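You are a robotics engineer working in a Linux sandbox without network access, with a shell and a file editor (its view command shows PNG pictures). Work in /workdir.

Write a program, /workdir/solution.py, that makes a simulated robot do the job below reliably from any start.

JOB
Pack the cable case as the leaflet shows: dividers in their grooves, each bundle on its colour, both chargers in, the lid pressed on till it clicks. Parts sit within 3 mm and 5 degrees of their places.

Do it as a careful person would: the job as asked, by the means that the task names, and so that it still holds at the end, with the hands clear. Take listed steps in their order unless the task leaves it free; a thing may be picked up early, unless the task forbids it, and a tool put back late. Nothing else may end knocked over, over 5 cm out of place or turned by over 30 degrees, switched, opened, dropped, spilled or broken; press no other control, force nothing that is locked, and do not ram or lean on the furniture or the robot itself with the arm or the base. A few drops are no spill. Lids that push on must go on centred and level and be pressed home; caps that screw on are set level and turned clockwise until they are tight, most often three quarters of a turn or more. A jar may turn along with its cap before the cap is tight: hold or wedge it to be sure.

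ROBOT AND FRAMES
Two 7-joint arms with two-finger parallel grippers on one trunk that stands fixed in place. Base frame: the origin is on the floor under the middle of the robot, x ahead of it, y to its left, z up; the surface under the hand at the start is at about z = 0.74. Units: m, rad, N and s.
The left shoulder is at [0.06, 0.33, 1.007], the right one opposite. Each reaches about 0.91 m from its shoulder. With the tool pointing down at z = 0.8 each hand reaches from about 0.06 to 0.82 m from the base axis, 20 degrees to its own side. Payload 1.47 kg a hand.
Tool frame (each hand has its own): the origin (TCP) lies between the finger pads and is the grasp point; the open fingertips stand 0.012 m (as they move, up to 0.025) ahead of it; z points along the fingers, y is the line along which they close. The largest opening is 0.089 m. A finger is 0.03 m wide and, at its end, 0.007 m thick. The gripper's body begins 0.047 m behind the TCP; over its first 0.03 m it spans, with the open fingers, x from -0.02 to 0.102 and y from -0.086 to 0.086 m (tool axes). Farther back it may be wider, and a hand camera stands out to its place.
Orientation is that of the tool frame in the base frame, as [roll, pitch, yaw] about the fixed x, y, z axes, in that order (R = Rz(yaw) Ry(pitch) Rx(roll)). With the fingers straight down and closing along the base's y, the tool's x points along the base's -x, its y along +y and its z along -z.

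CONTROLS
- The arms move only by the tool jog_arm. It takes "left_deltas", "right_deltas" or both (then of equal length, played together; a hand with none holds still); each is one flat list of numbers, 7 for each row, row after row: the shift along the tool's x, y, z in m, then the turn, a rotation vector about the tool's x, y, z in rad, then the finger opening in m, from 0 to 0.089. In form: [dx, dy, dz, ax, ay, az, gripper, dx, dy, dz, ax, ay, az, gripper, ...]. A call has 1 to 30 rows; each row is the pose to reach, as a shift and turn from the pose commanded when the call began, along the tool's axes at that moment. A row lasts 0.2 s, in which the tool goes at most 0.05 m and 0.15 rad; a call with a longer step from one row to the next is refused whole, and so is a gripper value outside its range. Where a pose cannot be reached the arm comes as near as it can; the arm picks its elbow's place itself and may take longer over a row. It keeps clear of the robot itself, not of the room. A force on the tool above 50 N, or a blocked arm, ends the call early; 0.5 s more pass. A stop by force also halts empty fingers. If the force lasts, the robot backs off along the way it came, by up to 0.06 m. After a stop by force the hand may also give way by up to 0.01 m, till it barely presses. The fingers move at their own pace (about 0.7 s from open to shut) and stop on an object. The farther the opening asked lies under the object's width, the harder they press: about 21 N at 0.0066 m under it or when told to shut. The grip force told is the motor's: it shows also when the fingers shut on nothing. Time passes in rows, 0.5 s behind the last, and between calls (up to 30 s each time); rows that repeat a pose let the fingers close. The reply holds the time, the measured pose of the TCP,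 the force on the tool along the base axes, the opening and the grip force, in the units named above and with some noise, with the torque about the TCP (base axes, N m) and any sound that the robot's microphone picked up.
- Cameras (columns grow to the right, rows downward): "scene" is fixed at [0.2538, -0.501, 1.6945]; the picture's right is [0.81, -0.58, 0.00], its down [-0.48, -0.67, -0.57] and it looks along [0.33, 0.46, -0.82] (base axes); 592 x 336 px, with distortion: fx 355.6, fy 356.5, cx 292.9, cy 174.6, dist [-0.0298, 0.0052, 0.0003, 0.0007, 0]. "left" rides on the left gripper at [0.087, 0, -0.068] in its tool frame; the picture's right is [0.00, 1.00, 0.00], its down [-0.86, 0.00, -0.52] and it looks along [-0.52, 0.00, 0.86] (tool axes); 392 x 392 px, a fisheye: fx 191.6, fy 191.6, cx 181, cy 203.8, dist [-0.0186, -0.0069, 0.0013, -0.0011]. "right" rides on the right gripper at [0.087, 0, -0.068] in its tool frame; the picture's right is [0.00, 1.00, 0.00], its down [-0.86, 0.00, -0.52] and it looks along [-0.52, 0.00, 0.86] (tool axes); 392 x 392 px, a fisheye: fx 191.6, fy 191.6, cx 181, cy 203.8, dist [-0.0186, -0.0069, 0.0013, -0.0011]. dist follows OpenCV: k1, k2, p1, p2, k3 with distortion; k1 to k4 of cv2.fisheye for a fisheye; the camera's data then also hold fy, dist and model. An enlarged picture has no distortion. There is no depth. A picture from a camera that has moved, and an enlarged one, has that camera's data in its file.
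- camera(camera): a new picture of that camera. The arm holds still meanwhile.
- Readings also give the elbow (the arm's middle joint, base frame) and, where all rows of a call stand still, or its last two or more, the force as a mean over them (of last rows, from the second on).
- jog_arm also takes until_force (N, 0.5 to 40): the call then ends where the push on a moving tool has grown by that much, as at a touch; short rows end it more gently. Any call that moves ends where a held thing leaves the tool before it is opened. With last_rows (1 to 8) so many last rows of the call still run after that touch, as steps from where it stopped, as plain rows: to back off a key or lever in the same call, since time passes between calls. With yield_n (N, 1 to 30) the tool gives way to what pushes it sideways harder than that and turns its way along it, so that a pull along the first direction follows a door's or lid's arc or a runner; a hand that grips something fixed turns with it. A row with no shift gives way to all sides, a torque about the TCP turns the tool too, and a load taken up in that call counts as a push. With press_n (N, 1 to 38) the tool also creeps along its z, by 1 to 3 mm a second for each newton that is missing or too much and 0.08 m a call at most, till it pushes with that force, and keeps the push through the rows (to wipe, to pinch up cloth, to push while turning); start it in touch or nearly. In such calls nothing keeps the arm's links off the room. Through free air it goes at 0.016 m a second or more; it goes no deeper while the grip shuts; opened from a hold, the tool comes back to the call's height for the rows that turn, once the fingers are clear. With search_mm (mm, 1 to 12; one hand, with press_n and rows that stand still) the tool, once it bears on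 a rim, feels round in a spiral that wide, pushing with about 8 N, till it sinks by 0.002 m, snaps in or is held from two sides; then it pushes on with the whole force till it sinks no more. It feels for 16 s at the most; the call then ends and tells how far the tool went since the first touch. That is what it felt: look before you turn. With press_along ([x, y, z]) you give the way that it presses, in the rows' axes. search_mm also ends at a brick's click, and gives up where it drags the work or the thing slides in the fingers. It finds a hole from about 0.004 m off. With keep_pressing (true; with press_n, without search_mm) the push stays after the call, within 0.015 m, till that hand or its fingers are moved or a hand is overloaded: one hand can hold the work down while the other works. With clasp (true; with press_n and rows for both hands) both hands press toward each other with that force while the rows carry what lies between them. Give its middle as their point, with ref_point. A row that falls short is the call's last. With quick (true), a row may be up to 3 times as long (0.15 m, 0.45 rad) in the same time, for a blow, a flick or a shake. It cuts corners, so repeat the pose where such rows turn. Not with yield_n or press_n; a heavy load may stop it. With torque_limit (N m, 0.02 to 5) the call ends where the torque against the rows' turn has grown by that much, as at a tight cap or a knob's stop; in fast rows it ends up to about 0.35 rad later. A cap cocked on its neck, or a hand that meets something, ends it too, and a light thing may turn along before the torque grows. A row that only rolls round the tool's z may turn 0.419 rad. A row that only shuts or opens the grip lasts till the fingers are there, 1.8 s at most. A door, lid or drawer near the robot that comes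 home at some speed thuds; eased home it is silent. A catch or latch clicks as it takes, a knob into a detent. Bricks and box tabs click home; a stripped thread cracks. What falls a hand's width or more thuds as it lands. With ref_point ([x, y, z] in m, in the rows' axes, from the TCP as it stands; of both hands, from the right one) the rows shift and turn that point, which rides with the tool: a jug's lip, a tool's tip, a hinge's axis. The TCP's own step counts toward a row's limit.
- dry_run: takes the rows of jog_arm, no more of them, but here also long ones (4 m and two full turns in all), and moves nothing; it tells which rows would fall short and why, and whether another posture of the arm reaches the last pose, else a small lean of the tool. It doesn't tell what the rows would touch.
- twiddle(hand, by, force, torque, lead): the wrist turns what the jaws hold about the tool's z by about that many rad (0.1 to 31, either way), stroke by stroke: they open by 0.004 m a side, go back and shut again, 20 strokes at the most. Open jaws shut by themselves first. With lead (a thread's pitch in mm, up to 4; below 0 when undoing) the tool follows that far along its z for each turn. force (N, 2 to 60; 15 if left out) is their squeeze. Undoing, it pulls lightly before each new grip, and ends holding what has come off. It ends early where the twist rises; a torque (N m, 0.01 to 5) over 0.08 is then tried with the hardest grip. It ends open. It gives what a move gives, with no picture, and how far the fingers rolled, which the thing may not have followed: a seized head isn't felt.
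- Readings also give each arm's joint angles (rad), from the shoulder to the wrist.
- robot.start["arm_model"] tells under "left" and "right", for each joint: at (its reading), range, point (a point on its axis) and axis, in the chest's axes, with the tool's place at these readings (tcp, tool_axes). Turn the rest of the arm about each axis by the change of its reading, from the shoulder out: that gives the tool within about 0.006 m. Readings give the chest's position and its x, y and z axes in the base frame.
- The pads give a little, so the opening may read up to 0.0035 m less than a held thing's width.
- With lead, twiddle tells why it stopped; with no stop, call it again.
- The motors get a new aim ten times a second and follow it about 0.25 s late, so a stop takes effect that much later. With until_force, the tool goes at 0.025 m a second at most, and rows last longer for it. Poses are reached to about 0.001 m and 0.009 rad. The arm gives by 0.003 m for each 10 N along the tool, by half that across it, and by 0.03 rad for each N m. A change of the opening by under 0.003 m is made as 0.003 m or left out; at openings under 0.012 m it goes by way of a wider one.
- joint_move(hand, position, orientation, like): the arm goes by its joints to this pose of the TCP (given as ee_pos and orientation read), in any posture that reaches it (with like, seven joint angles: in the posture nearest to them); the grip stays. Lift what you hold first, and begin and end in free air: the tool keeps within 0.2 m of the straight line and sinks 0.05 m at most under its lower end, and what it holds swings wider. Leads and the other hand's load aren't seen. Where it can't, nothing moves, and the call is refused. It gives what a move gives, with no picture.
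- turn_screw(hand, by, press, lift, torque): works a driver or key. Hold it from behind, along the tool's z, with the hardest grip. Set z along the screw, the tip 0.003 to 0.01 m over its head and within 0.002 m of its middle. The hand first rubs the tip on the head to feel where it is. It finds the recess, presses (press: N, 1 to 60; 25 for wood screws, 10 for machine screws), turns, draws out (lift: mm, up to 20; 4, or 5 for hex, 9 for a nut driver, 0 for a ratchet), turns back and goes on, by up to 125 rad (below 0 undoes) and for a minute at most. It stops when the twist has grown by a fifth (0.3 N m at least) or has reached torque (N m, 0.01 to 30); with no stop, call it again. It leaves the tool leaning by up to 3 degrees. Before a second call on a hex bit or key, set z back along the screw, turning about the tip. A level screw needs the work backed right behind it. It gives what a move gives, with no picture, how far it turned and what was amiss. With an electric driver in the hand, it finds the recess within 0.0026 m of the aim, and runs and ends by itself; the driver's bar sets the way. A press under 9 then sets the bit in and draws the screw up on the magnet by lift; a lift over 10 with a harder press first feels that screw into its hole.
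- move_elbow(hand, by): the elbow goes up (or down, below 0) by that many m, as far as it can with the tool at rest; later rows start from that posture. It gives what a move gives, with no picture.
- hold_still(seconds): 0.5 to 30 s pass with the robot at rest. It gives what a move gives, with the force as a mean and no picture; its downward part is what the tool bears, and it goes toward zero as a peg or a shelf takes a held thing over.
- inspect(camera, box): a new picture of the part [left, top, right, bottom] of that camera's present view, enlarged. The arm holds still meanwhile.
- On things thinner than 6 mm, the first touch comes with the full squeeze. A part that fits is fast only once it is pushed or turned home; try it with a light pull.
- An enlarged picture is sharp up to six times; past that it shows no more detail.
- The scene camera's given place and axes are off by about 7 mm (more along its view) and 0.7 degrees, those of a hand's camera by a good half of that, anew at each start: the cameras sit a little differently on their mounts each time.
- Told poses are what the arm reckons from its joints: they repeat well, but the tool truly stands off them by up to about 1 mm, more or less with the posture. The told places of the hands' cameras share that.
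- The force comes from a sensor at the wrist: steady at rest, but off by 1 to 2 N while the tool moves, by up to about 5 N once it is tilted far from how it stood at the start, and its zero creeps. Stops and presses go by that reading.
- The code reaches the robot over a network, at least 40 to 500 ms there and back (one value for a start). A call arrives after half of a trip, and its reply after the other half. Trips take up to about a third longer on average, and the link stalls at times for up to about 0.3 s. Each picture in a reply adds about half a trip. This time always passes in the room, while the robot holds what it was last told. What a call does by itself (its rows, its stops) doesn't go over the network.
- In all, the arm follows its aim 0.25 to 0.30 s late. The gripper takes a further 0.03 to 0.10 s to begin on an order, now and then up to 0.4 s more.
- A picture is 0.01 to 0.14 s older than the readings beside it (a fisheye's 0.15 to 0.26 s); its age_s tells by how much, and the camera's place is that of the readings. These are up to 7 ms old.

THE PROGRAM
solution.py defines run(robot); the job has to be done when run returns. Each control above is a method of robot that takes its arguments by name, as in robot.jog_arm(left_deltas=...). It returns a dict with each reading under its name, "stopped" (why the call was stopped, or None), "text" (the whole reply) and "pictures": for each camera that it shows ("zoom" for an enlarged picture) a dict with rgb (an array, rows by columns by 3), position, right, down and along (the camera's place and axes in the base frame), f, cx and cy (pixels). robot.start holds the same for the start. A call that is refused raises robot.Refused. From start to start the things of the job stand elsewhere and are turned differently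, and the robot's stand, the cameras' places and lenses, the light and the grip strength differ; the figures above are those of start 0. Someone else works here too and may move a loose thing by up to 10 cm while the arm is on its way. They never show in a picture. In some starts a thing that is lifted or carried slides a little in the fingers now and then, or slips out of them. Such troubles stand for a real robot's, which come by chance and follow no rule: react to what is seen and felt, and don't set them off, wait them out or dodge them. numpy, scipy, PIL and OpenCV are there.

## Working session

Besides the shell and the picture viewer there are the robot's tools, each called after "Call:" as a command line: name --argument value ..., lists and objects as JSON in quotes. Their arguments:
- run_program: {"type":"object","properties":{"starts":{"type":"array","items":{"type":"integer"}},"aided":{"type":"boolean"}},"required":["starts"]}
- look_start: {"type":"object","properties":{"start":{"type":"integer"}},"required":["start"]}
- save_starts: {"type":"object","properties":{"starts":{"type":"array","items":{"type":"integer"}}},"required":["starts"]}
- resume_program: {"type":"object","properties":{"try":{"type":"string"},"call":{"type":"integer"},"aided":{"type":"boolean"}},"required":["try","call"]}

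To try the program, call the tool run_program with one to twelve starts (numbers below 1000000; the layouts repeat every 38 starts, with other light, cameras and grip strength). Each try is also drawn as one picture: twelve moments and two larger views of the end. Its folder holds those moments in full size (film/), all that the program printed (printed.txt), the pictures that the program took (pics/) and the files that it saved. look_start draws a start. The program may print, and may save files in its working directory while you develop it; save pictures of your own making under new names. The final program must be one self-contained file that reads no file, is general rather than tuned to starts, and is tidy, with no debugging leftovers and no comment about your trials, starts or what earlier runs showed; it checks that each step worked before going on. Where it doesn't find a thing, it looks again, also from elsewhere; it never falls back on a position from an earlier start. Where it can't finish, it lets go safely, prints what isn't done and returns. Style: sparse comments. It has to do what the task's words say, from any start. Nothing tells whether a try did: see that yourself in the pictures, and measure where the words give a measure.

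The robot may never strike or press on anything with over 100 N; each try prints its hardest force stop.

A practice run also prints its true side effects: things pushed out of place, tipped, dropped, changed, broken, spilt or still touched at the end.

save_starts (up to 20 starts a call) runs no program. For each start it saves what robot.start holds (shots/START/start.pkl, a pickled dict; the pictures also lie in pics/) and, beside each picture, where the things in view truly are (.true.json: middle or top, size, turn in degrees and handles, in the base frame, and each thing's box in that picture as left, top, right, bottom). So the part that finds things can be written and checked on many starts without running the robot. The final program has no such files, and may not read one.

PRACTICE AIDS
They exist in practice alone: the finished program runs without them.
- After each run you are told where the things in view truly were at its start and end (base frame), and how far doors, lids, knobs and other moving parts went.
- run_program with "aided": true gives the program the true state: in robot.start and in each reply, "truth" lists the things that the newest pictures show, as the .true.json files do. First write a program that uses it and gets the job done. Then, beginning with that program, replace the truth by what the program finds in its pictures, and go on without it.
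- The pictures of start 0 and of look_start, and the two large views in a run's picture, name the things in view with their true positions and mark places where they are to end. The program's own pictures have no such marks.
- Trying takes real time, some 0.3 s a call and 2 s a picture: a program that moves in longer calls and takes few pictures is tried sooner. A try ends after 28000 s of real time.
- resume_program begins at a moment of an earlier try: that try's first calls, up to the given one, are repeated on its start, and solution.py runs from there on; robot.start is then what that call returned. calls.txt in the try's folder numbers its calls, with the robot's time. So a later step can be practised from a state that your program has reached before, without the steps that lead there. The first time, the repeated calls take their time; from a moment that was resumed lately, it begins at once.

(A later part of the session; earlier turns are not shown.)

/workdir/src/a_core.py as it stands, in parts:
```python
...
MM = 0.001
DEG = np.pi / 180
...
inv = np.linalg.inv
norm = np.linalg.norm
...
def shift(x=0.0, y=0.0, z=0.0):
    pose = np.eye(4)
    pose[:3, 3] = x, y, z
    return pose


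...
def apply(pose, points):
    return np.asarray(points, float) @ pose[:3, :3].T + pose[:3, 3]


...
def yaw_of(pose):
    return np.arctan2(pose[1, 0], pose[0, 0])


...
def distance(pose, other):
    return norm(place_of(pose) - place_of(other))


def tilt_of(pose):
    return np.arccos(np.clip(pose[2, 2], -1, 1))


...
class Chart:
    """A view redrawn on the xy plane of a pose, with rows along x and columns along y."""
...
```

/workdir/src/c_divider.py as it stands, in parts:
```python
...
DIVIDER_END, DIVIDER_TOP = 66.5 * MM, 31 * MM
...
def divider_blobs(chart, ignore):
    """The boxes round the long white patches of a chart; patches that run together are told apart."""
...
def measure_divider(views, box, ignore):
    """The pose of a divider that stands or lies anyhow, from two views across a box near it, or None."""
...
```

```bash
cd /workdir; cat src/q_pack.py src/z_run.py
```

```text
# The job.

HELD = (3 * MM, 0.5 * MM, 1.5 * MM, 0.004, 0.03, 0.01)
FACES, EDGES = Jaws(0.016, 0.0015, 0.0045), Jaws(0.042, 0.026, 0.034, slack=0.006)
PLUG, WAIST, COIL = Jaws(0.021, 0.0095, 0.013), Jaws(0.038, 0.015, 0.033), Jaws(0.048, 0.015, 0.036)
SIDES, SIDES_ASKEW = Jaws(0.046, 0.034, 0.038), Jaws(0.052, 0.034, 0.043)
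HANDLE, HANDLE_ASKEW = Jaws(0.034, 0.014, 0.018), Jaws(0.046, 0.014, 0.023, slack=0.025)


class Packer(Bench):
    """The steps of the leaflet."""

    def set_divider(self, groove):
        seat = shift(0, GROOVES[groove], FLOOR)
        if self.retrying:
            self.find_case(self.nearest(place_of(self.case))[0])
        if not (self.retrying and self.is_seated(raised(seat, DIVIDER_TOP))):
            self.insert_divider(self.take_divider(seat))
            if not self.is_seated(raised(seat, DIVIDER_TOP)):
                raise Setback("the divider is not down in its grooves")
        self.outline = case_outline(range(groove, 4))
        self.seated.append(apply(seat, DIVIDER + 2.5 * MM * np.sign(DIVIDER)))

    def examine_divider(self, centre):
        """What stands square on the case's floor is one of its walls."""
        divider = measure_divider(self.stereo(centre, 0.1), centre, self.off_limits)
        if divider is not None and self.is_over_case(divider, 0.005) and tilt_of(divider) < 15 * DEG:
            return divider if divider[2, 3] > self.case[2, 3] + 0.009 else None
        return divider

    def loose_dividers(self):
        """Yields the dividers that lie on the case, then those that stand, then those that lie elsewhere."""
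        for chart in self.survey((0.05, -0.275), 34 * MM, MM):
            ignore = self.off_limits(chart)
            boxes = [box for box, _, _ in divider_blobs(chart, ignore)]
            yield from (self.examine_divider(place_of(box)) for box in boxes if self.is_over_case(box, 0.01))
            yield from (pose for pose in standing_dividers(chart, ignore) if not self.is_over_case(pose, 0.01))
            yield from (self.examine_divider(place_of(box)) for box in boxes if not self.is_over_case(box, 0.01))

    def take_divider(self, seat):
        def sight(arm, pose):
            return sight_divider(arm.look(apply(pose, (0.03, 0, DIVIDER_TOP)), 0.06), pose, 10 * MM)

        for divider in self.loose_dividers():
            if divider is None:
                continue
            if tilt_of(divider) > 40 * DEG:
                return self.pick_up_divider(divider, seat)
            if grasp := self.plan(Grasp(divider @ end, hold, seat @ way, FACES)
                                  for hold in pinches(shift(-0.004, 0, 0.013), (0,), (15, 22, 8, 30, 0))
                                  for end in HALF_TURNS for way in HALF_TURNS):
                self.take(grasp, sight)
                return grasp
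        raise Setback("no divider was found")

    def pick_up_divider(self, divider, seat):
        """One hand takes a fallen divider by its edges, and the other takes it from there by its faces."""
        def sight(arm, pose):
            upright = upright_of(pose)
            view = arm.look(apply(pose, (0, 0, DIVIDER_TOP / 2)), 0.085)
            seen = refine(view, pose @ inv(upright), plate_outline, 7 * MM, LYING, 0.45)
            return None if seen is None else seen @ upright

        def by_edges(x, yaw, lean=0, roll=0):
            return pinch(shift(x, 0, -3 * MM), yaw, lean * DEG, roll * DEG, DIVIDER_TOP)

        def pairs(plate):
            by_faces = pinch(shift(0.004, 0, 0.013), 0, 15 * DEG)
            for place, end, upright, way in itertools.product(places[:4], HALF_TURNS, UPRIGHTS, HALF_TURNS):
                lying = inv(self.case) @ place @ upright
                yield (Grasp(plate @ end @ upright, inv(upright) @ by_edges(-0.05, np.pi), lying, EDGES),
                       Grasp(place, by_faces, seat @ way, FACES))

        places = list(self.free_places())
        for _ in range(2):
            upright = upright_of(divider)
            plate = divider @ inv(upright)
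            if tilt_of(plate) < 5 * DEG and (grasp := self.turn_over(pairs(plate), sight)):
                return grasp
            holds = [inv(upright) @ by_edges(x, yaw, lean, roll) for lean, roll in itertools.product((0, 8), (0, 5, -5))
                     for x in (0, 0.025, -0.025, 0.05, -0.05) for yaw in (0, np.pi)]
            place = self.set_aside(divider, holds, EDGES, sight, (raised(place @ upright, 2 * MM) for place in places))
            if (divider := self.examine_divider(apply(place, (0, 0, DIVIDER_TOP / 2)))) is None:
                break
        raise Setback("the fallen divider could not be stood up")

    def insert_divider(self, grasp):
        """Puts the end under the camera into its groove, swings the other end in and lowers both."""
        arm, slope, depth = grasp.arm, 4.5 * DEG, 5.5 * MM

        def pose(sunk, tilt, along, side=0.0, swing=0.0):
            corner = self.case @ grasp.seat @ shift(DIVIDER_END + along, side, RIM - FLOOR - sunk)
            return corner @ turn(z=-swing / (2 * DIVIDER_END)) @ turn(y=tilt) @ shift(-DIVIDER_END) @ grasp.hold

        self.hover(arm, inv(self.case) @ pose(-0.012, slope, 0))
        view = arm.look(apply(grasp.carried, (0.045, 0, DIVIDER_TOP)), 0.04)
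        if (seen := sight_divider(view, grasp.carried, 8 * MM)) is None:
            raise Setback("the divider was not seen in the fingers")
        seen = fit([view], seen, divider_outline, (0.2 * MM, MM, 0, 0.002, 0, 0.01), np.array([1.5, 1, 0.8]) * MM)[0]
        grasp.hold, unloaded = inv(seen) @ arm.tool, arm.support
        side = self.probe(arm, lambda side: [pose(sunk, slope, -1.2 * MM, side) for sunk in (-3 * MM, depth)],
                          np.array([0, 0.5, -0.5, 0.1, 1, -1, -0.2, 1.5, -1.5]) * MM)
        tilt = 3.3 * DEG
        for attempt, swing in enumerate(np.array([0, 0.9, -0.9, 1.8, -1.8, 0.9, -0.9, 2.7, -2.7]) * MM):
            along = min(0.2 + 0.25 * attempt, 1.2) * MM
            arm.follow([pose(depth, tilt, along, side, swing)])
            if arm.support < unloaded + 2 and arm.feel(pose(depth, 0, along, side, swing), force=2.5):
                if arm.support < unloaded + 1.2:
                    break
            tilt = tilt_of(arm.aim @ inv(grasp.hold)) + (arm.support - unloaded - 2.5) * 0.15 * DEG
        else:
            raise Setback("the divider did not find its second groove")
        floor = raised(arm.aim, depth - (RIM - FLOOR))
        arm.feel(raised(floor, 4 * MM), force=6, pace=2.5 * MM)
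        arm.feel(raised(floor, -3 * MM), force=6)
        self.release(0.014)
        arm.rise(0.046)

    def lay_bundle(self, colour):
        if self.retrying:
            self.find_case(self.nearest(place_of(self.case))[0])
        if not self.retrying or self.examine_lane(colour) is None:
            self.lower_bundle(self.take_bundle(colour), colour)
        self.centre_bundle(colour)

    def examine_lane(self, colour):
        seat, views = shift(0, LANES[colour], FLOOR), []
        middle = apply(seat, (-0.003, 0, 0.018))
        self.use(arm := self.nearest(apply(self.case, middle))[0])
        arm.gap = 0.0
        above = inv(self.case) @ arm.vantage(apply(self.case, middle), 0.15, 11 * DEG)
        self.hover(arm, shift(y=0.033) @ above)
        views.append(arm.look(apply(self.case, middle), 0.066))
        arm.move(self.case @ shift(y=-0.033) @ above)
        views.append(arm.look(apply(self.case, middle), 0.066))
        return bundle_in_lane(views, self.case @ seat, colour)

    def examine_bundle(self, colour, centre):
        """A last grip that met the plug's flat sides tells that the bundle lies on its side."""
        return measure_bundle(self.stereo(centre, 0.08), colour, centre, self.off_limits, 5 * MM < self.width < 9 * MM)

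    def take_bundle(self, colour):
        seat, tip = shift(0, LANES[colour], FLOOR), TIPS[colour]

        def by_plug(bundle):
            """Only the fingers' lower corners take the plug, so that they fit into the lane."""
            for lean in np.array([30, 25, 35, 20, 40]) * DEG:
                corner = tip[0] - 0.7 * MM + 0.02 * (lean - 30 * DEG)
                hold = pinch(shift(corner + 0.015 * np.cos(lean), 0.85 * tip[1], tip[2] - 5.9 * MM), 0, lean)
                yield Grasp(bundle, hold, seat, PLUG)

        def sight(arm, pose):
            points = apply(pose, [tip, FAR[colour], (0, 0, 0.014)])
            view = arm.look(points[2], 0.072)
            if (trace := trace_bundle(view, colour, points[2], self.off_limits)) is None:
                return None
            seen = bundle_pose(colour, at_height(view, trace[0], points[0, 2]), at_height(view, trace[2], points[1, 2]), pose)
            return seen if distance(seen, pose) < 6 * MM else None

        def confirm(arm, pose):
            centre = apply(pose, (0, 0, 0.014))
            chart = Chart(arm.look(centre, 0.072), shift(*centre), 0.1, 0.1, 0.7 * MM)
            return first(pose for _, box in bundle_blobs(chart, colour, self.off_limits(chart))
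                         if distance(box, chart.pose) < 0.011 and abs(box[:3, 0] @ pose[:3, 0]) > 0.97)

        bundle = first(self.examine_bundle(colour, place_of(box))
                       for chart in self.survey((0.08, 0.31), 16 * MM, 1.3 * MM)
                       for _, box in bundle_blobs(chart, colour, self.off_limits(chart)))
        for _ in range(4):
            if bundle is None:
                raise Setback(f"the {COLOURS[colour]} bundle was not found")
            if tilt_of(bundle) < 45 * DEG and (grasp := self.plan(by_plug(bundle))):
                self.take(grasp, sight)
                return grasp
            places = list(itertools.islice((place for place in self.free_places() if self.plan(by_plug(place))), 6))
            topside = shift(z=0.014) @ turn(x=-roll_of(bundle)) @ shift(z=-0.014)
            pairs = ((Grasp(bundle, topside @ pinch(shift(giving, 0, 0.006), np.pi * (giving < 0), 0, 0, 0.03),
                            inv(self.case) @ spot @ inv(topside), COIL),
                      Grasp(place, pinch(shift(taking, 0, 0.006), np.pi * (taking < 0), 0, 0, 0.03),
                            inv(self.case) @ place, COIL))
                     for giving, taking in ((0.036, -0.022), (-0.024, 0.034)) for spot in places[:2] for place in places)
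            if tilt_of(bundle) > 45 * DEG and (grasp := self.turn_over(pairs, confirm)):
                self.put_down(place := grasp.thing)
            else:
                holds = [topside @ hold for x in (0.0055, 0.034, -0.024)
                         for hold in pinches(shift(x, 0, 0.007), (0, np.pi), (0, 10, 20, 30), ROLLS)]
                place = self.set_aside(bundle, holds, WAIST, confirm, (place @ inv(topside) for place in places))
            bundle = self.examine_bundle(colour, apply(place, (0, 0, 0.014)))
        raise Setback("the bundle does not come to lie well")

    def lower_bundle(self, grasp, colour):
        arm, tip = grasp.arm, TIPS[colour]
        beside = np.clip(LANES[colour] + 0.092 * np.sign(arm.shoulder[1]), -0.15, 0.22)
        arm.carry(self.case @ shift(0, beside, RIM + 0.014) @ grasp.hold)
        carried = grasp.carried
        view = arm.look(apply(carried, (0, 0, 0.015)), 0.068)
        chart = Chart(view, carried @ shift(z=0.015), 0.08, 0.04, 0.7 * MM)
        blob, _ = next(bundle_blobs(chart, colour, ~chart.within(carried, 0.075, 0.032)), (None, None))
        if blob is None:
            raise Setback("the bundle was not seen in the fingers")
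        seen = bundle_pose(colour, apply(carried, tip), chart.middle(blob & (chart.x > 2 * MM)))
        note('bundle', change_of(inv(carried) @ seen)[[0, 1, 5]] * 1000)
        hold = inv(seen) @ arm.tool
        corner, back = apply(hold, [(-0.015, 0, 0.025), (-0.015, 0, 0.008)])
        squeeze = corner[1] - np.clip(corner[1], -0.8 * MM, 0.8 * MM)
        goal = (grasp.seat @ shift(0.015 + np.clip(-0.063 - back[0], 0, 2 * MM), 0, 0.5 * MM)
                @ turn(z=squeeze / 0.063) @ shift(-0.015) @ hold)
        self.hover(arm, raised(goal, 0.046))
        self.probe(arm, lambda offset: [self.case @ shift(*offset, z) @ goal for z in (0.036, 0.009)],
                   np.array([(0, 0), (0.8, 0), (0.5, 0.8), (0.5, -0.8), (1.6, 0)]) * MM)
        arm.feel(raised(arm.aim, -0.009), force=6)
        self.release(arm.opening + 2.6 * MM)
        arm.rise(0.016, pace=4 * MM)
        arm.gap = 0.03
        arm.rise(0.03)

    def centre_bundle(self, colour):
        """Looks at a bundle in its lane and, where it is rolled or off its place, corrects that with the fingertips."""
        seat = shift(0, LANES[colour], FLOOR)
        for leeway in np.array([1.8, 1.8, 2, 2, 2.2, 2.4, 2.6]) * MM:
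            if (error := self.examine_lane(colour)) is None:
                raise Setback("the bundle is not in its lane")
            middle, yaw, roll = apply(error, (0, 0, 0.015)) * (1, 1, 0), yaw_of(error), roll_of(error)
            loop = apply(error, FAR[colour])
            note('lane', colour, np.r_[middle[:2] * 1000, yaw / DEG, roll / DEG].round(1))
            if abs(roll) > 7 * DEG:
                spot = shift(loop[0] + 0.013, np.clip(loop[1] + 0.009 * np.sign(roll), -0.007, 0.007),
                             STRANDS[colour, int(roll < 0)])
                arm, _ = self.poke(pinches(seat @ spot, (0,), (20, 30)), 4, beyond=0.6 * MM)
            elif norm(middle) > leeway or abs(yaw) > 3.8 * DEG:
                spot = shift(loop[0] - 0.007, np.clip(loop[1], -3 * MM, 3 * MM), 0.023)
                arm, _ = self.poke(pinches(seat @ spot, (0, np.pi), (0, 8)), 3, gap=0.01)
                home = self.case @ seat @ turn(z=-yaw) @ shift(*-middle) @ inv(self.case @ seat)
                arm.drag(home @ arm.aim, 4)
            else:
                return
            arm.rise(0.035)
        raise Setback("the bundle does not stay on its place")

    def seat_charger(self, pocket):
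        seat = shift(0, BAY, FLOOR) @ HALF_TURNS[pocket] @ shift(-0.0393)
        if self.retrying:
            self.find_case(self.nearest(place_of(self.case))[0])
        if not (self.retrying and self.is_seated(raised(seat, CHARGER_TOP))):
            self.lower_charger(self.take_charger(seat))
            if not self.is_seated(raised(seat, CHARGER_TOP)):
                raise Setback("the charger is not down in its pocket")
        self.seated = [apply(seat, CHARGER + 3 * MM * np.sign(CHARGER))]

    def take_charger(self, seat):
        def holds(leans, rolls=(0,), x=0.001):
            return pinches(shift(x, 0, 0.012), (0, np.pi), leans, rolls, 0.036)

        def plan(charger, leans=(0, 10, 20)):
            return self.plan(Grasp(charger, hold, seat, SIDES) for hold in holds(leans))

        def examine(centre):
            return measure_charger(self.stereo(centre, 0.06), centre, self.off_limits)

        def sight(arm, pose):
            view = arm.look(apply(pose, (0, 0, 0.012)), 0.05)
            return refine(view, pose, charger_outline, 7 * MM, (3 * MM, 3 * MM, MM, 0.03, 0.03, 0.05), 0.6)

        charger = first(examine(place_of(box)) for chart in self.survey((0.05, -0.275), 16 * MM, 1.5 * MM)
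                        for box in charger_blobs(chart, self.off_limits(chart)))
        for _ in range(3):
            if charger is None:
                raise Setback("no charger was found")
            if grasp := plan(charger):
                self.take(grasp, sight)
                return grasp
            askew = [hold for x in (0.001, 0.016, -0.014) for hold in holds((0, 10, 20, 30), ROLLS, x)]
            places = (place for place in self.free_places() if plan(place, (0,)))
            charger = examine(apply(self.set_aside(charger, askew, SIDES_ASKEW, sight, places), (0, 0, 0.016)))
        raise Setback("the charger does not come to lie well")

    def lower_charger(self, grasp):
        arm = grasp.arm
        self.hover(arm, raised(grasp.seat @ grasp.hold, 0.04))
        view = arm.look(apply(grasp.carried, (0, 0, 0.012)), 0.045)
        seen = refine(view, grasp.carried, charger_outline, 2 * MM, HELD, 0.5)
        if seen is None:
            raise Setback("the charger was not seen in the fingers")
        grasp.hold = inv(seen) @ arm.tool
        goal = self.case @ grasp.seat @ grasp.hold
        arm.move(raised(goal, 0.036))
        arm.feel(raised(goal, 0.021), pace=3 * MM)
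        offsets = np.array([(0, 0), (0, 0.6), (0, -0.6), (0.8, 0), (-0.8, 0), (0.8, 1), (-0.8, -1), (0.8, -1), (-0.8, 1)])
        self.probe(arm, lambda offset: [shift(*offset, z) @ goal for z in (0.02, 3 * MM)], offsets * MM)
        arm.feel(raised(arm.aim, -7 * MM), force=4)
        width = arm.opening
        for slack in (1.7, 2.0, 2.3):
            arm.grip(0.0)
            arm.grip(width + slack * MM)
            if arm.squeeze < 1.5:
                break
        self.grasp = None
        arm.rise(0.016, pace=3 * MM)
        arm.gap = 0.046
        arm.rise(0.03)

    def take_lid(self):
        seat, handle = shift(z=RIM) @ turn(z=np.pi / 2), shift(z=LID_TOP + 2 * MM)

        def plan(lid, leans=(10, 0, 20, 30)):
            ways = [way for way in HALF_TURNS if lid[:3, 0] @ (self.case @ seat @ way)[:3, 0] > -0.1]
            return self.plan(Grasp(lid @ end, hold, seat @ way @ end, HANDLE)
                             for hold in pinches(handle, (0,), leans) for end in HALF_TURNS for way in ways)

        def sight(arm, pose):
            view = arm.look()
            seen = refine(view, raised(pose, arm.height - pose[2, 3]), lid_outline, 10 * MM, LYING, 0.5)
            return seen if seen is not None and fit([view], seen, lid_ends, (0,) * 6, [1.5 * MM])[2] > 0.25 else None

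        def set_aside(lid, sight):
            way = np.sign(lid[:3, 0] @ self.case[:3, 1])
            places = [self.origin @ shift(0.166, y) @ turn(z=way * np.pi / 2) for y in (0, 0.11, -0.11, 0.16, -0.16)]
            holds = pinches(handle, (0, np.pi), (10, 0, 20, 30, 40), ROLLS)
            return self.set_aside(lid, holds, HANDLE_ASKEW, sight, (place for place in places if plan(place, (10, 20))))

        lost, self.lost = self.lost, None
        if lost is not None and apply(inv(self.case), place_of(lost))[0] < 0.148:
            set_aside(level((*lost[:2, 3], self.case[2, 3] + 0.014), yaw_of(lost)), lambda arm, pose: pose)
        for _ in range(2):
            lid = first(lid for chart in self.survey((0.15, 0), LID_TOP, 2 * MM)
                        for lid in lid_blobs(chart, self.off_limits(chart) | over_case(chart, self.case)))
            if lid is None:
                raise Setback("the lid was not found")
            if grasp := plan(lid):
                self.take(grasp, sight)
                return grasp
            set_aside(lid, sight)
        raise Setback("the lid does not come to lie well")

    def fit_lid(self):
        """Hooks the lid over one corner of the case, lays it down and presses. Returns whether it clicked."""
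        grasp = self.take_lid()
        arm = grasp.arm
        arm.move(raised(grasp.tool, 0.012))
        seen = refine(arm.look(), grasp.carried, lid_outline, 2 * MM, (3 * MM, MM, MM, 0.05, 0.01, 0.01), 0.45)
        if seen is None:
            raise Setback("the lid was not seen in the fingers")
        grasp.hold = inv(seen) @ arm.tool

        def pose(sunk, tilt, gap):
            corner = grasp.seat @ shift(*LID_HALF + gap, -sunk)
            return corner @ turn(-3 * DEG * tilt, 1.2 * DEG * tilt) @ shift(*-LID_HALF) @ grasp.hold

        self.hover(arm, pose(-0.025, 0, 0))
        depth = 4.5 * MM
        self.probe(arm, lambda gap: [self.case @ pose(sunk, 1, gap) for sunk in (-4 * MM, depth)], (2.5 * MM, 4 * MM))
        self.probe(arm, lambda gap: [self.case @ pose(depth, tilt, gap) for tilt in (1, 0)],
                   np.array([-1.2, -2, -3]) * MM, force=4)
        top = arm.aim
        for travel in (0.012, 0.02, 0.028):
            arm.feel(raised(top, -travel), force=35, pace=2 * MM)
            if clicked := arm.heard_click():
                break
        arm.follow([arm.tool])
        self.release(HANDLE.gap)
        arm.rise(0.06)
        return clicked

    def press_lid(self):
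        for y in (0.06, -0.06, 0.12, -0.12):
            arm, _ = self.poke(touches(shift(0, y, RIM + 4 * MM)), 36, beyond=0.012)
            clicked = arm.heard_click()
            arm.rise(0.07)
            if clicked:
                return
        raise Setback("the lid did not click")

    def review(self):
        """Where something has fallen, it may have shifted the bundles."""
        self.seated = []
        if self.lost is not None:
            for colour in range(5):
                self.persist(self.centre_bundle, colour)
        self.lost = None

    def pack_dividers(self):
        for groove in reversed(range(4)):
            self.persist(self.set_divider, groove)
        self.outline, self.seated, self.lost = case_outline(range(4), patches=False), [], None

    def pack_bundles(self):
        for colour in reversed(range(5)):
            self.persist(self.lay_bundle, colour)
        self.review()

    def pack_chargers(self):
        for pocket in range(2):
            self.persist(self.seat_charger, pocket)
        self.review()

    def close_lid(self):
        if not self.persist(self.fit_lid):
            self.persist(self.press_lid, tries=2)

    def pack(self):
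        steps = {"finding the case": self.prepare, "the dividers": self.pack_dividers, "the bundles": self.pack_bundles,
                 "the chargers": self.pack_chargers, "the lid": self.close_lid}
        for done, action in enumerate(steps.values()):
            try:
                action()
            except (Setback, self.robot.Refused) as trouble:
                print(f"Not done: {', '.join(list(steps)[done:])} ({trouble}).")
                break
        for arm in self.arms:
            with suppress(Setback, self.robot.Refused):
                arm.travel(arm.home)


def run(robot):
    Packer(robot).pack()
```

```bash
cd /workdir; cat dev/run.py dev/rec.py dev/x5.py dev/resume.py dev/tr.sh; cat /tmp/t5.py /tmp/t47.py /tmp/t48.py /tmp/t49.py
```

```text
class Watch(Recorder):
    """Logs the true state: slides in the hand, stops, results."""
    ref = seen = None
    def fault(s, stack): return None
    def __getattr__(s, name):
        inner = Recorder.__getattr__(s, name)
        def call(**kw):
            g = s.job.grasp if 'job' in s.__dict__ else None
            stack = [f.name for f in traceback.extract_stack()]
            if g and name == 'jog_arm' and 'glide' in stack and s.seen is not g:
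                s.seen = g; fault = s.fault(stack)
                key = g.arm.side + '_deltas'; rows = np.reshape(kw[key], (-1, 7))
                if fault == 'drop':
                    k = s.rng.integers(0, len(rows) - 1); rows = rows[:k + 3].copy(); rows[k:, 6] = min(g.arm.opening + 0.02, 0.08)
                    inner(**{key: rows.ravel().tolist()}); inner(**{key: [0] * 6 + [rows[-1, 6]]})
                    r = {**inner(**{key: [0.0] * 7}), 'stopped': 'the held thing left the tool'}
                    print('  ## drop', s.n, 'at', (place_of(inv(s.job.case) @ g.carried) * 1000).round(0)); s.trace.write(f'{s.n} INJECTED DROP\n')
                    return r
                if fault == 'slide':
                    d = step(np.array([s.rng.uniform(-3, 3) * MM, 0, -s.rng.uniform(1, 5) * MM, 0, s.rng.uniform(-8, 8) * DEG, 0]))
                    g.hold = g.hold @ inv(d); print('  ## slide', s.n, change_of(d)[[0, 2, 4]] / (MM, MM, DEG))
            r = inner(**kw)
            if name in ('jog_arm', 'joint_move'):
                h = kw.get('hand') or ('left' if 'left_deltas' in kw else 'right')
                T = shift(*r[h + '_ee_pos']); T[:3, :3] = Rotation.from_euler('xyz', r[h + '_orientation']).as_matrix()
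                heard = [l for l in r['text'].split('\n') if 'heard' in l]
                s.trace.write(f"{s.n} t{r['clock']} {[f.name for f in traceback.extract_stack()[:-1] if f.name not in ('follow','call','persist','pack','run','<module>')][-3:]} {h} {(apply(inv(s.job.case), place_of(T)) * 1000).round(1) if s.job.case is not None else ''} F{r[h + '_force']} el{r[h + '_elbow'][1]:.2f},{r[h + '_joint angles'][2]:.1f} op{r[h + '_opening']} g{r[h + '_grip_force']} {(r['stopped'] or '').replace('the force on the tool changed by as much as was asked','TOUCH').split(';')[0]} {heard or ''}\n")
                if r['stopped'] and 'as much as was asked' not in r['stopped']: print('  #', s.n, r['stopped'][:90])
                extra = [l for l in r['text'].split('\n') if l.split(':')[0] not in r and 'heard' not in l and 'stopped' not in l]
                if extra: s.trace.write(f'      X {extra}\n')
                if heard and 'snap' not in heard[0]: print('  #', s.n, heard)
                if g and r.get('truth'):
                    c = apply(T @ inv(g.hold), (0, 0, 0.013)); t = min([t for t in r['truth'] if 'yaw' in t] or [dict(centre=(0,0,0),name='',yaw=0,tilt=0)], key=lambda t: norm(c - t['centre']) + (t['name'] in ('cable case', 'green work board')))
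                    p = apply(inv(T), t['centre']) * 1000
                    s.trace.write(f"      {t['name']} in tool {p.round(1)} yaw {t['yaw']} tilt {t['tilt']}\n")
                    if s.ref is None or s.ref[0] is not g: s.ref = [g, p, 0]
                    s.ref[2] += 1
                    if norm(p - s.ref[1]) > 4.6:
                        if s.ref[2] > 1 and 'turn_over' not in stack and 'release' not in stack and not r['stopped']: print('  # slid', s.n, t['name'], (p - s.ref[1]).round(0), 'tilt', t['tilt'], 'op', r[h + '_opening'])
                        s.ref[1] = p
            return r
        return call
def verdict(truth):
    """Errors of the parts from their places, in the true case's frame."""
    c = [t for t in truth if t['name'] == 'cable case']
    if not c: c = [t for t in truth if t['name'] == 'case lid']
    if not c: return 'no case'
    c = c[0]; yaw = (c['yaw'] + 180) % 180 - 90; C = level((*c['centre'][:2], 0.748), np.radians(yaw)); out = []
    for t in truth:
        if 'yaw' not in t: continue
        p = apply(inv(C), t['centre']) * 1000; a = t['yaw'] - yaw
        if abs(p[0]) > 75 or abs(p[1]) > 160: continue
        if t['name'] == 'case divider': d = p - (0, GROOVES[np.abs(GROOVES * 1000 - p[1]).argmin()] * 1000, 19.5); a = (a + 90) % 180 - 90
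        elif t['name'] == 'cable bundle': d = p - (0, LANES[np.abs(LANES * 1000 - p[1]).argmin()] * 1000, 17)
        elif t['name'] == 'travel charger': d = p - (31 * np.sign(p[0]), BAY * 1000, 15.3); a = (a - 90 * np.sign(p[0]) + 180) % 360 - 180
        elif t['name'] == 'case lid': d = p - (0, 0, 43); a = a % 180 - 90
        else: continue
        out.append(f"{t['name'].split()[1][:3]}({d[0]:.0f},{d[1]:.0f},{d[2]:.0f},{a:.0f},t{t['tilt']})" + ('!!' if norm(d) > 2.9 or abs(a) > 4 or t['tilt'] > 4 else '') if norm(d) > 2.2 or abs(a) > 3 or t['tilt'] > 3 else '')
    return f"{len(out)}: " + ' '.join(filter(None, out)).replace('-0,', '0,')
def note(*a): W.trace.write('   note ' + ' '.join(map(str, a)) + '\n')
def run(robot):
    global W
    W = R = Watch(robot); R.trace = open('trace.txt', 'w'); job = Packer(R); R.attach(job); R.rng = np.random.default_rng()
    probe = job.probe
    rec = job.recover
    def recover(*a):
        print('  # at', R.n); e = sys.exc_info()[1]
        if e and not isinstance(e, Setback): traceback.print_exc(limit=-2, file=sys.stdout)
        return rec(*a)
    job.recover = recover
    def counted(arm, stroke, offsets, force=3.0):
        n = R.n; r = probe(arm, stroke, offsets, force); R.trace.write(f'   probe {(R.n - n) // 2}\n'); R.probes.append((R.n - n) // 2); return r
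    job.probe = counted; R.probes = []
    try: MAIN(job, R)
    except Setback as e: print('GAVE UP', e)
    finally:
        R.dump(); R.trace.close(); print('probes', ''.join(map(str, R.probes)))
        if R.last.get('truth'): print(verdict(R.r.camera(camera='scene')['truth']))
def MAIN(job, R): job.pack()


import pickle, sys, traceback
np.set_printoptions(precision=2, suppress=True, linewidth=200)
class Recorder:
    def __init__(s, robot):
        s.r, s.start, s.Refused, s.log, s.last, s.n, s.arms, s.tag = robot, robot.start, robot.Refused, [], robot.start, 0, {}, None
    def __getattr__(s, name):
        def call(**kw):
            s.n += 1
            r = getattr(s.r, name)(**kw); s.last = {**s.last, **r}
            if name in ('camera', 'inspect'):
                h = kw['camera']; p = dict(r['pictures']['zoom' if name == 'inspect' else h])
                p['rgb'] = cv2.imencode('.png', p['rgb'])[1]
                stack = [f.name for f in traceback.extract_stack()[:-1]]
                e = dict(n=s.n, side=h, pic=p, stack=stack[stack.index('run') + 1:] if 'run' in stack else stack, truth=r.get('truth'), clock=s.last['clock'], tag=s.tag)
                if h != 'scene':
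                    T = s.arms[h].tool
                    e.update(tool=T, opening=s.arms[h].opening, mount=s.arms[h].mount, height=getattr(s.arms[h], 'height', None), case=s.job.case)
                s.log.append(e)
            return r
        return call
    def things(s, name): return [t for t in s.last['truth'] if t['name'] == name]
    def dump(s): pickle.dump(s.log, open('log.pkl', 'wb'))
    def attach(s, job):
        s.job = job; s.arms = {a.side: a for a in job.arms}
def MAIN(job, R):
    plan = ['drop', None, 'drop', None, 'drop', None, 'slide', 'slide']
    def fault(stack):
        if 'insert_divider' in stack and plan: return plan.pop(0)
    R.fault = fault
    job.prepare(); job.pack_dividers()
def resumed(robot, run, call, k):
    """Job state for a resumed try."""
    import os
    base = pickle.load(open(f'/workdir/shots/{k}/start.pkl', 'rb')); L = [e for e in pickle.load(open(f'/workdir/runs/{run}/log.pkl', 'rb')) if e['n'] <= call + 1]
    global W
    W = R = Watch(robot); R.trace = open('trace.txt', 'w'); now = robot.start; R.start = base
    job = Packer(R); R.attach(job); R.n = call
    now = robot.hold_still(seconds=0.5)
    for a in job.arms:
        e = [e for e in L if e['side'] == a.side][-1]; a.mount, a.height = e['mount'], e['height']
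        a.note(now); a.aim = a.tool; a.gap = 0.0 if a.squeeze > 5 else a.opening
    job.case = L[-1]['case']; job.origin = [e for e in L if 'calibrate' not in e['stack']][0]['case']
    return job, R
def run(robot):
    job, R = resumed(robot, *RESUME)
    try: MAIN(job, R)
    except Setback as e: print('GAVE UP', e)
    finally:
        R.dump(); R.trace.close(); print(verdict(R.r.camera(camera='scene')['truth']))
#!/bin/bash
# tr.sh run from to
awk -v a=$2 -v b=$3 '/^[0-9]/{n=$1} n>=a && n<=b' $(ls -d /workdir/runs/$1 2>/dev/null || ls -d /workdir/runs/$1* | head -1)/trace.txt | sed -e "s/[\']//g" -e 's/stopped in row/row/' -e 's/ (\(left\|right\) hand)//' -e 's/\[[a-zA-Z_]*, \([a-z_]*\), \([a-z_]*\)\]/\1.\2/' | awk '/^[0-9]/{printf "\n%s",$0;next}{sub(/^ +(case |cable |travel )?/," | ");sub(/in tool /,"");printf "%s",$0}END{print ""}' | tr -s ' ' | cut -c1-200
exec(open('/workdir/dev/load.py').read())
class Fake:
    Refused=KeyError
    def __init__(s,k): s.start=pickle.load(open(f'/workdir/shots/{k}/start.pkl','rb'))
def setup(k):
    job=Packer(Fake(k)); T=things(k); c=[t for t in T if t['name']=='cable case'][0]
    job.case=job.origin=level((*c['centre'][:2],0.748),0); return job,T
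exec(open('/workdir/dev/load.py').read())
run,lo,hi=sys.argv[1],int(sys.argv[2]),int(sys.argv[3]); keys=sys.argv[4].split(',')
ims=[]
for e in log(run):
    if lo<=e['n']<=hi and any(k in e['stack'] for k in keys):
        im=lit(e['pic']['rgb']); im=cv2.resize(im,(300,int(300*im.shape[0]/im.shape[1])),interpolation=cv2.INTER_AREA)[:320]; ims.append(label(im,f"{e['n']} {[k for k in keys if k in e['stack']][-1]}"))
        if len(sys.argv)>5: print(e['n'],[((apply(inv(e['case']),t['centre'])*1000).round().astype(int).tolist(),int(t['yaw']),t['tilt']) for t in e['truth'] if sys.argv[5] in t['name']])
sheet(ims[:15],5)
exec(open('/workdir/dev/load.py').read())
out=[]
for run in sorted(os.listdir('runs')):
    if run[:3]<'031' or not os.path.exists(f'runs/{run}/log.pkl'): continue
    E=[e for e in log(run) if 'examine_divider' in e['stack'] and e['truth']]; seen=set()
    for a,b in zip(E[::2],E[1::2]):
        V=[view_of(a),view_of(b)]
        c=crossing(V,[v.eye+v.camera[:3,:3]@(0,-0.33,0.94) for v in V])[0] if False else np.mean([v.eye+0.175*v.camera[:3,:3]@(0,-0.33,0.94) for v in V],0)
        T=[t for t in a['truth']+b['truth'] if t['name']=='case divider']
        if not T: continue
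        t=min(T,key=lambda t:norm(c-t['centre']))
        key=(tuple((c/0.01).round()),t['tilt']//5,t['yaw']//5)
        if key in seen: continue
        seen.add(key)
        out.append(dict(run=run,n=a['n'],c=c,t=t,V=V,case=a['case'],all=T))
pickle.dump(out,open('/tmp/divs.pkl','wb')); print(len(out))
exec(open('/workdir/dev/load.py').read())
D=pickle.load(open('/tmp/divs.pkl','rb'))
none=lambda ch:np.zeros(ch.x.shape,bool)
for i,d in enumerate(D):
    t=d['t']; p=measure_divider(d['V'],d['c'],none); loc=(apply(inv(d['case']),t['centre'])*1000).round().astype(int)
    off=norm((d['c']-t['centre'])[:2])*1000
    if p is None: r='None'
    else:
        m=apply(p,(0,0,DIVIDER_TOP/2)); t=min(d['all'],key=lambda t:norm(m-t['centre']))
        r=f"{((m-t['centre'])*1000).round().astype(int)} tilt {tilt_of(p)/DEG:.0f} pitch {np.degrees(np.arcsin(p[2,0])):.0f}"
    print(i,d['run'][1:3]+d['run'][9:].rjust(3,'_'),d['n'],loc,t['tilt'],f'off{off:.0f}',r)
```

```bash
cd /workdir; cat /tmp/t52.py; cat dev/load.py; ls runs | tail -30 | tr '\n' ' '; cat runs/038*35*/printed.txt | head -40
```

```text
exec(open('/workdir/dev/load.py').read())
D=pickle.load(open('/tmp/divs.pkl','rb'))
none=lambda ch:np.zeros(ch.x.shape,bool)
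ims=[]
for i in map(int,sys.argv[1:]):
    d=D[i]
    for v in d['V']:
        chart=Chart(v,shift(*d['c']),0.11,0.11,1.1*MM); im=lit(chart.rgb); t0=time.time()
        for p,l,w in divider_blobs(chart,none(chart)):
            q=apply(inv(chart.pose)@p,rectangle(-l/2,l/2,-w/2,w/2,0))[:,1::-1]
            cv2.polylines(im,[np.int32((q+0.11)/chart.pitch)],True,(255,0,255))
        ims.append(label(im,f'{i} {time.time()-t0:.1f}'))
sheet(ims,6)
import pickle,json,time,glob,sys,os
for _f in sorted(glob.glob('/workdir/src/*.py')): exec(compile(open(_f).read(),_f,'exec'))
from PIL import Image
np.set_printoptions(precision=2,suppress=True,linewidth=200)
def things(s):
    T=json.load(open(f'/workdir/shots/{s}/pics/000_scene.true.json'))['things']
    for h in('left','right'):
        for t in json.load(open(f'/workdir/shots/{s}/pics/000_{h}.true.json'))['things']:
            if not any(u['centre']==t['centre'] for u in T): T.append(t)
    return T
def show(im,name='/tmp/a.png'): Image.fromarray(np.clip(im,0,255).astype(np.uint8)).save(name)
def sheet(ims,cols,name='/tmp/a.png'):
    h=max(i.shape[0] for i in ims); w=max(i.shape[1] for i in ims); out=np.zeros((h*((len(ims)+cols-1)//cols),w*cols,3),np.uint8)
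    for k,i in enumerate(ims): out[k//cols*h:k//cols*h+i.shape[0],k%cols*w:k%cols*w+i.shape[1]]=np.clip(i,0,255)
    show(out,name)
def log(run):
    L=pickle.load(open(sorted(glob.glob(f'/workdir/runs/{run}*/log.pkl'),key=len)[0],'rb'))
    for e in L:
        e['pic']['rgb']=cv2.imdecode(e['pic']['rgb'],1); e['kind']=e['tag'][0] if isinstance(e['tag'],tuple) else e['tag']
    return L
NOMINAL=frame((0.08655,0,-0.068),[(0,1,0),(-0.8557,0,-0.5174),(-0.5174,0,0.8557)])
def view_of(e,mount=None):
    m=e['mount'] if mount is None else mount
    return View(e['pic'],e['tool'],e['opening'],m if norm(m[:3,3])>0.05 else NOMINAL@m)
def lit(im,g=0.7): return (255*(np.clip(im,0,255)/255)**g).astype(np.uint8)
def label(im,t): im=im.copy(); cv2.putText(im,str(t),(2,12),0,0.42,(255,255,0)); return im
def dots(im,uv,c=(255,0,255),k=1):
    for u in uv: cv2.circle(im,tuple(int(round((a+.5)*k-.5)) for a in u),0,c,-1)
    return im
RUNS=['020_start%d'%s for s in (4,8,12,23,27,29,35,66,70)]
def true_pose(t,d=0): return level((*t['centre'][:2],t['centre'][2]-t['size'][2]/2),np.radians(t['yaw']+d))
030_start15 030_start2 030_start27 030_start3 030_start6 030_start8 031_start11 031_start28 031_start3 031_start35 032_start3 033_start3 034_start3 035_start3 036_start12 036_start23 036_start28 036_start3 036_start35 036_start4 037_start12 037_start23 037_start28 037_start3 037_start35 037_start4 038_start1 038_start16 038_start30 038_start35   ## drop 64 at [ -34. -280.   55.]
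set_divider: the left arm the held thing left the tool
  # at 65
set_divider: the grip read 0.0000 m
  # at 107
  # 144 stopped in row 1 (right hand): the held thing left the tool; the commanded pose is now the
set_divider: the grip read 0.0000 m
  # at 146
  ## drop 225 at [  36. -280.   54.]
set_divider: the left arm the held thing left the tool
  # at 226
set_divider: the grip read 0.0000 m
  # at 272
set_divider: the grip read 0.0000 m
  # at 316
set_divider: it is no longer where it was
  # at 352
set_divider: it is no longer where it was
  # at 433
set_divider: no divider was found
  # at 509
set_divider: it is no longer where it was
  # at 556
set_divider: no divider was found
  # at 643
set_divider: it is no longer where it was
  # at 690
  # 753 stopped in row 1 (right hand): the held thing left the tool; the commanded pose is now the
set_divider: the grip read 0.0000 m
  # at 755
GAVE UP the grip read 0.0000 m
probes 1
1: 
```

```bash
cd /workdir; cat > /tmp/t49.py <<'EOF'
exec(open('/workdir/dev/load.py').read())
D=pickle.load(open('/tmp/divs.pkl','rb'))
none=lambda ch:np.zeros(ch.x.shape,bool)
for i,d in enumerate(D):
    t=d['t']; loc=(apply(inv(d['case']),t['centre'])*1000).round().astype(int)
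    chart=Chart(d['V'][0],shift(*d['c']),0.11,0.11,1.1*MM)
    box=min((b for b,_,_ in divider_blobs(chart,none(chart))),key=lambda b:distance(b,chart.pose),default=None)
    p=None if box is None else measure_divider(d['V'],box,none)
    off=norm((d['c']-t['centre'])[:2])*1000
    if p is None: r='None' if box is not None else 'nobox'
    else:
        m=apply(p,(0,0,DIVIDER_TOP/2)); t=min(d['all'],key=lambda t:norm(m-t['centre']))
        r=f"{((m-t['centre'])*1000).round().astype(int)} tilt {tilt_of(p)/DEG:.0f} pitch {np.degrees(np.arcsin(p[2,0])):.0f} yaw {(yaw_of(inv(d['case'])@p)/DEG+90)%180-90:.0f} at {(apply(inv(d['case']),m)*1000).round().astype(int)}"
    print(i,d['run'][1:3]+d['run'][9:].rjust(3,'_'),d['n'],loc,t['tilt'],f'off{off:.0f}',r)
EOF
python3 /tmp/t49.py | tr -s ' '
```

```text
0 31_11 104 [ -1 103 19] 0 off29 [ 1 39 27] tilt 50 pitch -0 yaw 0 at [ 0 141 45]
1 31_35 78 [ 0 -280 18] 0 off424 None
2 31_35 132 [ 0 103 19] 0 off46 [ 1 26 66] tilt 26 pitch -0 yaw 0 at [ 0 129 85]
3 31_35 166 [ 0 103 19] 0 off89 None
4 37_12 112 [ -1 103 19] 0 off137 nobox
5 37_12 118 [ -1 103 19] 0 off98 nobox
6 37_12 179 [ 11 -235 14] 88 off5 [-1 1 1] tilt 90 pitch 10 yaw 81 at [ 10 -235 15]
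7 37_12 208 [-152 -1 -7] 90 off1 [-1 1 1] tilt 90 pitch -0 yaw -90 at [-152 -1 -6]
8 37_12 240 [ 0 102 19] 0 off49 [ 1 38 24] tilt 61 pitch -0 yaw -0 at [ 0 140 43]
9 37_12 257 [-260 -178 -6] 90 off28 [-1 0 1] tilt 90 pitch 0 yaw -50 at [-261 -178 -5]
10 37_12 321 [ -1 102 19] 0 off50 [-1 37 24] tilt 64 pitch 0 yaw -0 at [ -2 139 43]
11 37_12 359 [ 0 11 19] 0 off45 [0 0 0] tilt 1 pitch -0 yaw 0 at [ 0 11 19]
12 37_12 365 [ -1 103 19] 0 off49 [ 0 38 23] tilt 62 pitch 0 yaw -0 at [ 0 140 43]
13 37_12 434 [ -1 103 19] 0 off50 [-1 38 23] tilt 65 pitch -0 yaw 0 at [ -2 140 42]
14 37_12 469 [ 0 11 19] 0 off44 [2 0 1] tilt 2 pitch -1 yaw 0 at [ 2 10 21]
15 37_12 566 [ -1 103 19] 0 off27 [-7 41 -7] tilt 23 pitch -0 yaw -0 at [ -8 143 12]
16 37_23 154 [ 0 102 19] 0 off32 [-4 39 9] tilt 54 pitch 0 yaw 0 at [ -5 141 28]
17 37_23 202 [ -1 103 19] 0 off49 [ 0 38 24] tilt 61 pitch 0 yaw 0 at [ -1 140 43]
18 37_23 208 [ -3 -35 35] 14 off3 [0 0 1] tilt 14 pitch 14 yaw -0 at [ -3 -35 36]
19 38__1 82 [ 3 5 19] 0 off0 [0 0 4] tilt 0 pitch -0 yaw 33 at [ 3 5 23]
20 38__1 150 [ 1 103 19] 0 off32 [ 0 36 20] tilt 76 pitch 0 yaw -0 at [ 1 139 39]
21 38__1 180 [-1 18 5] 90 off2 [-1 0 2] tilt 90 pitch 1 yaw 37 at [-1 17 6]
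22 38__1 263 [-153 -2 -7] 90 off1 [-1 0 0] tilt 90 pitch 0 yaw -90 at [-153 -2 -8]
23 38__1 337 [ 7 -22 5] 90 off3 [-1 -1 0] tilt 90 pitch 0 yaw 46 at [ 6 -22 5]
24 38__1 367 [ 7 -22 5] 90 off3 [-1 -1 0] tilt 90 pitch -0 yaw 46 at [ 7 -23 5]
25 38__1 466 [ 107 -262 2] 90 off8 [-1 -1 1] tilt 90 pitch -0 yaw -77 at [ 106 -263 3]
26 38__1 503 [ 0 103 19] 0 off51 [-1 38 24] tilt 60 pitch 0 yaw 0 at [ -1 141 43]
27 38__1 529 [ 0 103 19] 0 off31 [ 1 36 20] tilt 75 pitch 0 yaw -0 at [ 1 139 39]
28 38__1 559 [ 0 103 19] 0 off33 [-1 38 26] tilt 50 pitch -0 yaw 0 at [ -1 142 45]
29 38__1 649 [-154 13 7] 0 off45 [-1 -1 0] tilt 1 pitch -0 yaw 90 at [-156 12 7]
30 38_16 82 [ -41 -245 13] 90 off318 None
31 38_16 90 [ -41 -245 13] 90 off23 [ 0 0 11] tilt 76 pitch -0 yaw -71 at [ -41 -244 24]
32 38_16 126 [ -41 -244 13] 90 off388 nobox
33 38_16 132 [ -41 -244 13] 90 off320 None
34 38_16 242 [ 7 -7 22] 95 off2 [-1 -1 2] tilt 90 pitch -14 yaw 21 at [ 5 -8 24]
35 38_16 265 [-150 -4 -7] 90 off1 [-1 0 0] tilt 90 pitch -0 yaw -89 at [-151 -3 -6]
36 38_16 294 [-118 56 -7] 90 off53 [-2 0 1] tilt 90 pitch -0 yaw -89 at [-120 56 -6]
37 38_16 376 [ -40 -246 13] 90 off7 [-1 -1 10] tilt 90 pitch -1 yaw -71 at [ -41 -247 23]
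38 38_16 456 [-26 9 25] 99 off5 [-1 0 1] tilt 90 pitch -16 yaw 32 at [-27 9 27]
39 38_16 490 [-9 3 22] 99 off5 [-1 0 2] tilt 90 pitch -14 yaw 36 at [-10 3 25]
40 38_16 643 [ 0 103 19] 0 off45 [ 1 37 22] tilt 66 pitch 0 yaw 0 at [ 0 140 42]
41 38_16 649 [ 0 57 19] 0 off69 [-4 0 1] tilt 0 pitch -0 yaw 0 at [-4 10 21]
42 38_16 685 [ 0 103 19] 0 off43 [ 1 37 23] tilt 65 pitch 0 yaw -0 at [ 0 140 42]
43 38_16 722 [ 0 11 19] 0 off363 nobox
44 38_16 730 [-155 -8 7] 180 off27 [-4 0 1] tilt 13 pitch 0 yaw -89 at [-159 -8 9]
45 38_30 76 [ 73 -280 17] 0 off319 [181 381 33] tilt 23 pitch -0 yaw 90 at [254 100 50]
46 38_30 111 [ 6 -7 4] 90 off6 [0 0 1] tilt 90 pitch 1 yaw -81 at [ 5 -7 6]
47 38_30 117 [ 6 -7 4] 90 off177 nobox
48 38_30 220 [ 0 103 19] 0 off30 [ 0 41 19] tilt 51 pitch -0 yaw -0 at [ -1 144 38]
49 38_30 228 [6 0 7] 90 off178 nobox
50 38_30 277 [ 0 103 19] 0 off30 [ 1 39 27] tilt 49 pitch 0 yaw -0 at [ 1 142 46]
51 38_30 355 [ 0 103 19] 0 off30 [ 7 41 7] tilt 36 pitch 0 yaw -0 at [ 5 144 26]
52 38_30 395 [ 0 56 23] 2 off2 None
53 38_30 403 [7 0 8] 88 off168 nobox
54 38_30 426 [ 0 103 19] 0 off257 None
55 38_30 555 [ 0 56 22] 2 off3 None
56 38_35 82 [ -39 -236 13] 90 off382 nobox
57 38_35 90 [ -39 -236 12] 90 off17 [ 0 -1 5] tilt 79 pitch -0 yaw 81 at [ -39 -237 17]
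58 38_35 128 [ -27 -240 12] 90 off17 [ 0 -1 6] tilt 78 pitch -0 yaw 79 at [ -27 -241 18]
59 38_35 165 [ -26 -240 13] 90 off384 None
60 38_35 173 [ -26 -240 12] 90 off17 [ 0 -1 4] tilt 90 pitch -0 yaw 73 at [ -26 -241 16]
61 38_35 253 [ 41 -240 12] 90 off5 [ 0 -2 9] tilt 90 pitch 0 yaw -77 at [ 41 -242 21]
62 38_35 301 [ 41 -240 12] 90 off4 [ 0 -2 11] tilt 90 pitch -1 yaw -74 at [ 41 -242 22]
63 38_35 391 [ 0 -280 17] 90 off0 [ 1 -1 4] tilt 90 pitch -2 yaw 75 at [ -25 -242 16]
64 38_35 404 [ -26 -241 12] 90 off19 [ 0 -1 4] tilt 90 pitch -0 yaw 74 at [ -26 -242 15]
65 38_35 427 [ -1 103 19] 0 off90 nobox
66 38_35 526 [ 0 103 19] 0 off45 [ 1 37 23] tilt 65 pitch 0 yaw -0 at [ 1 140 42]
67 38_35 573 [ -1 103 19] 0 off46 [ 1 37 23] tilt 67 pitch -1 yaw 0 at [ 0 140 41]
```

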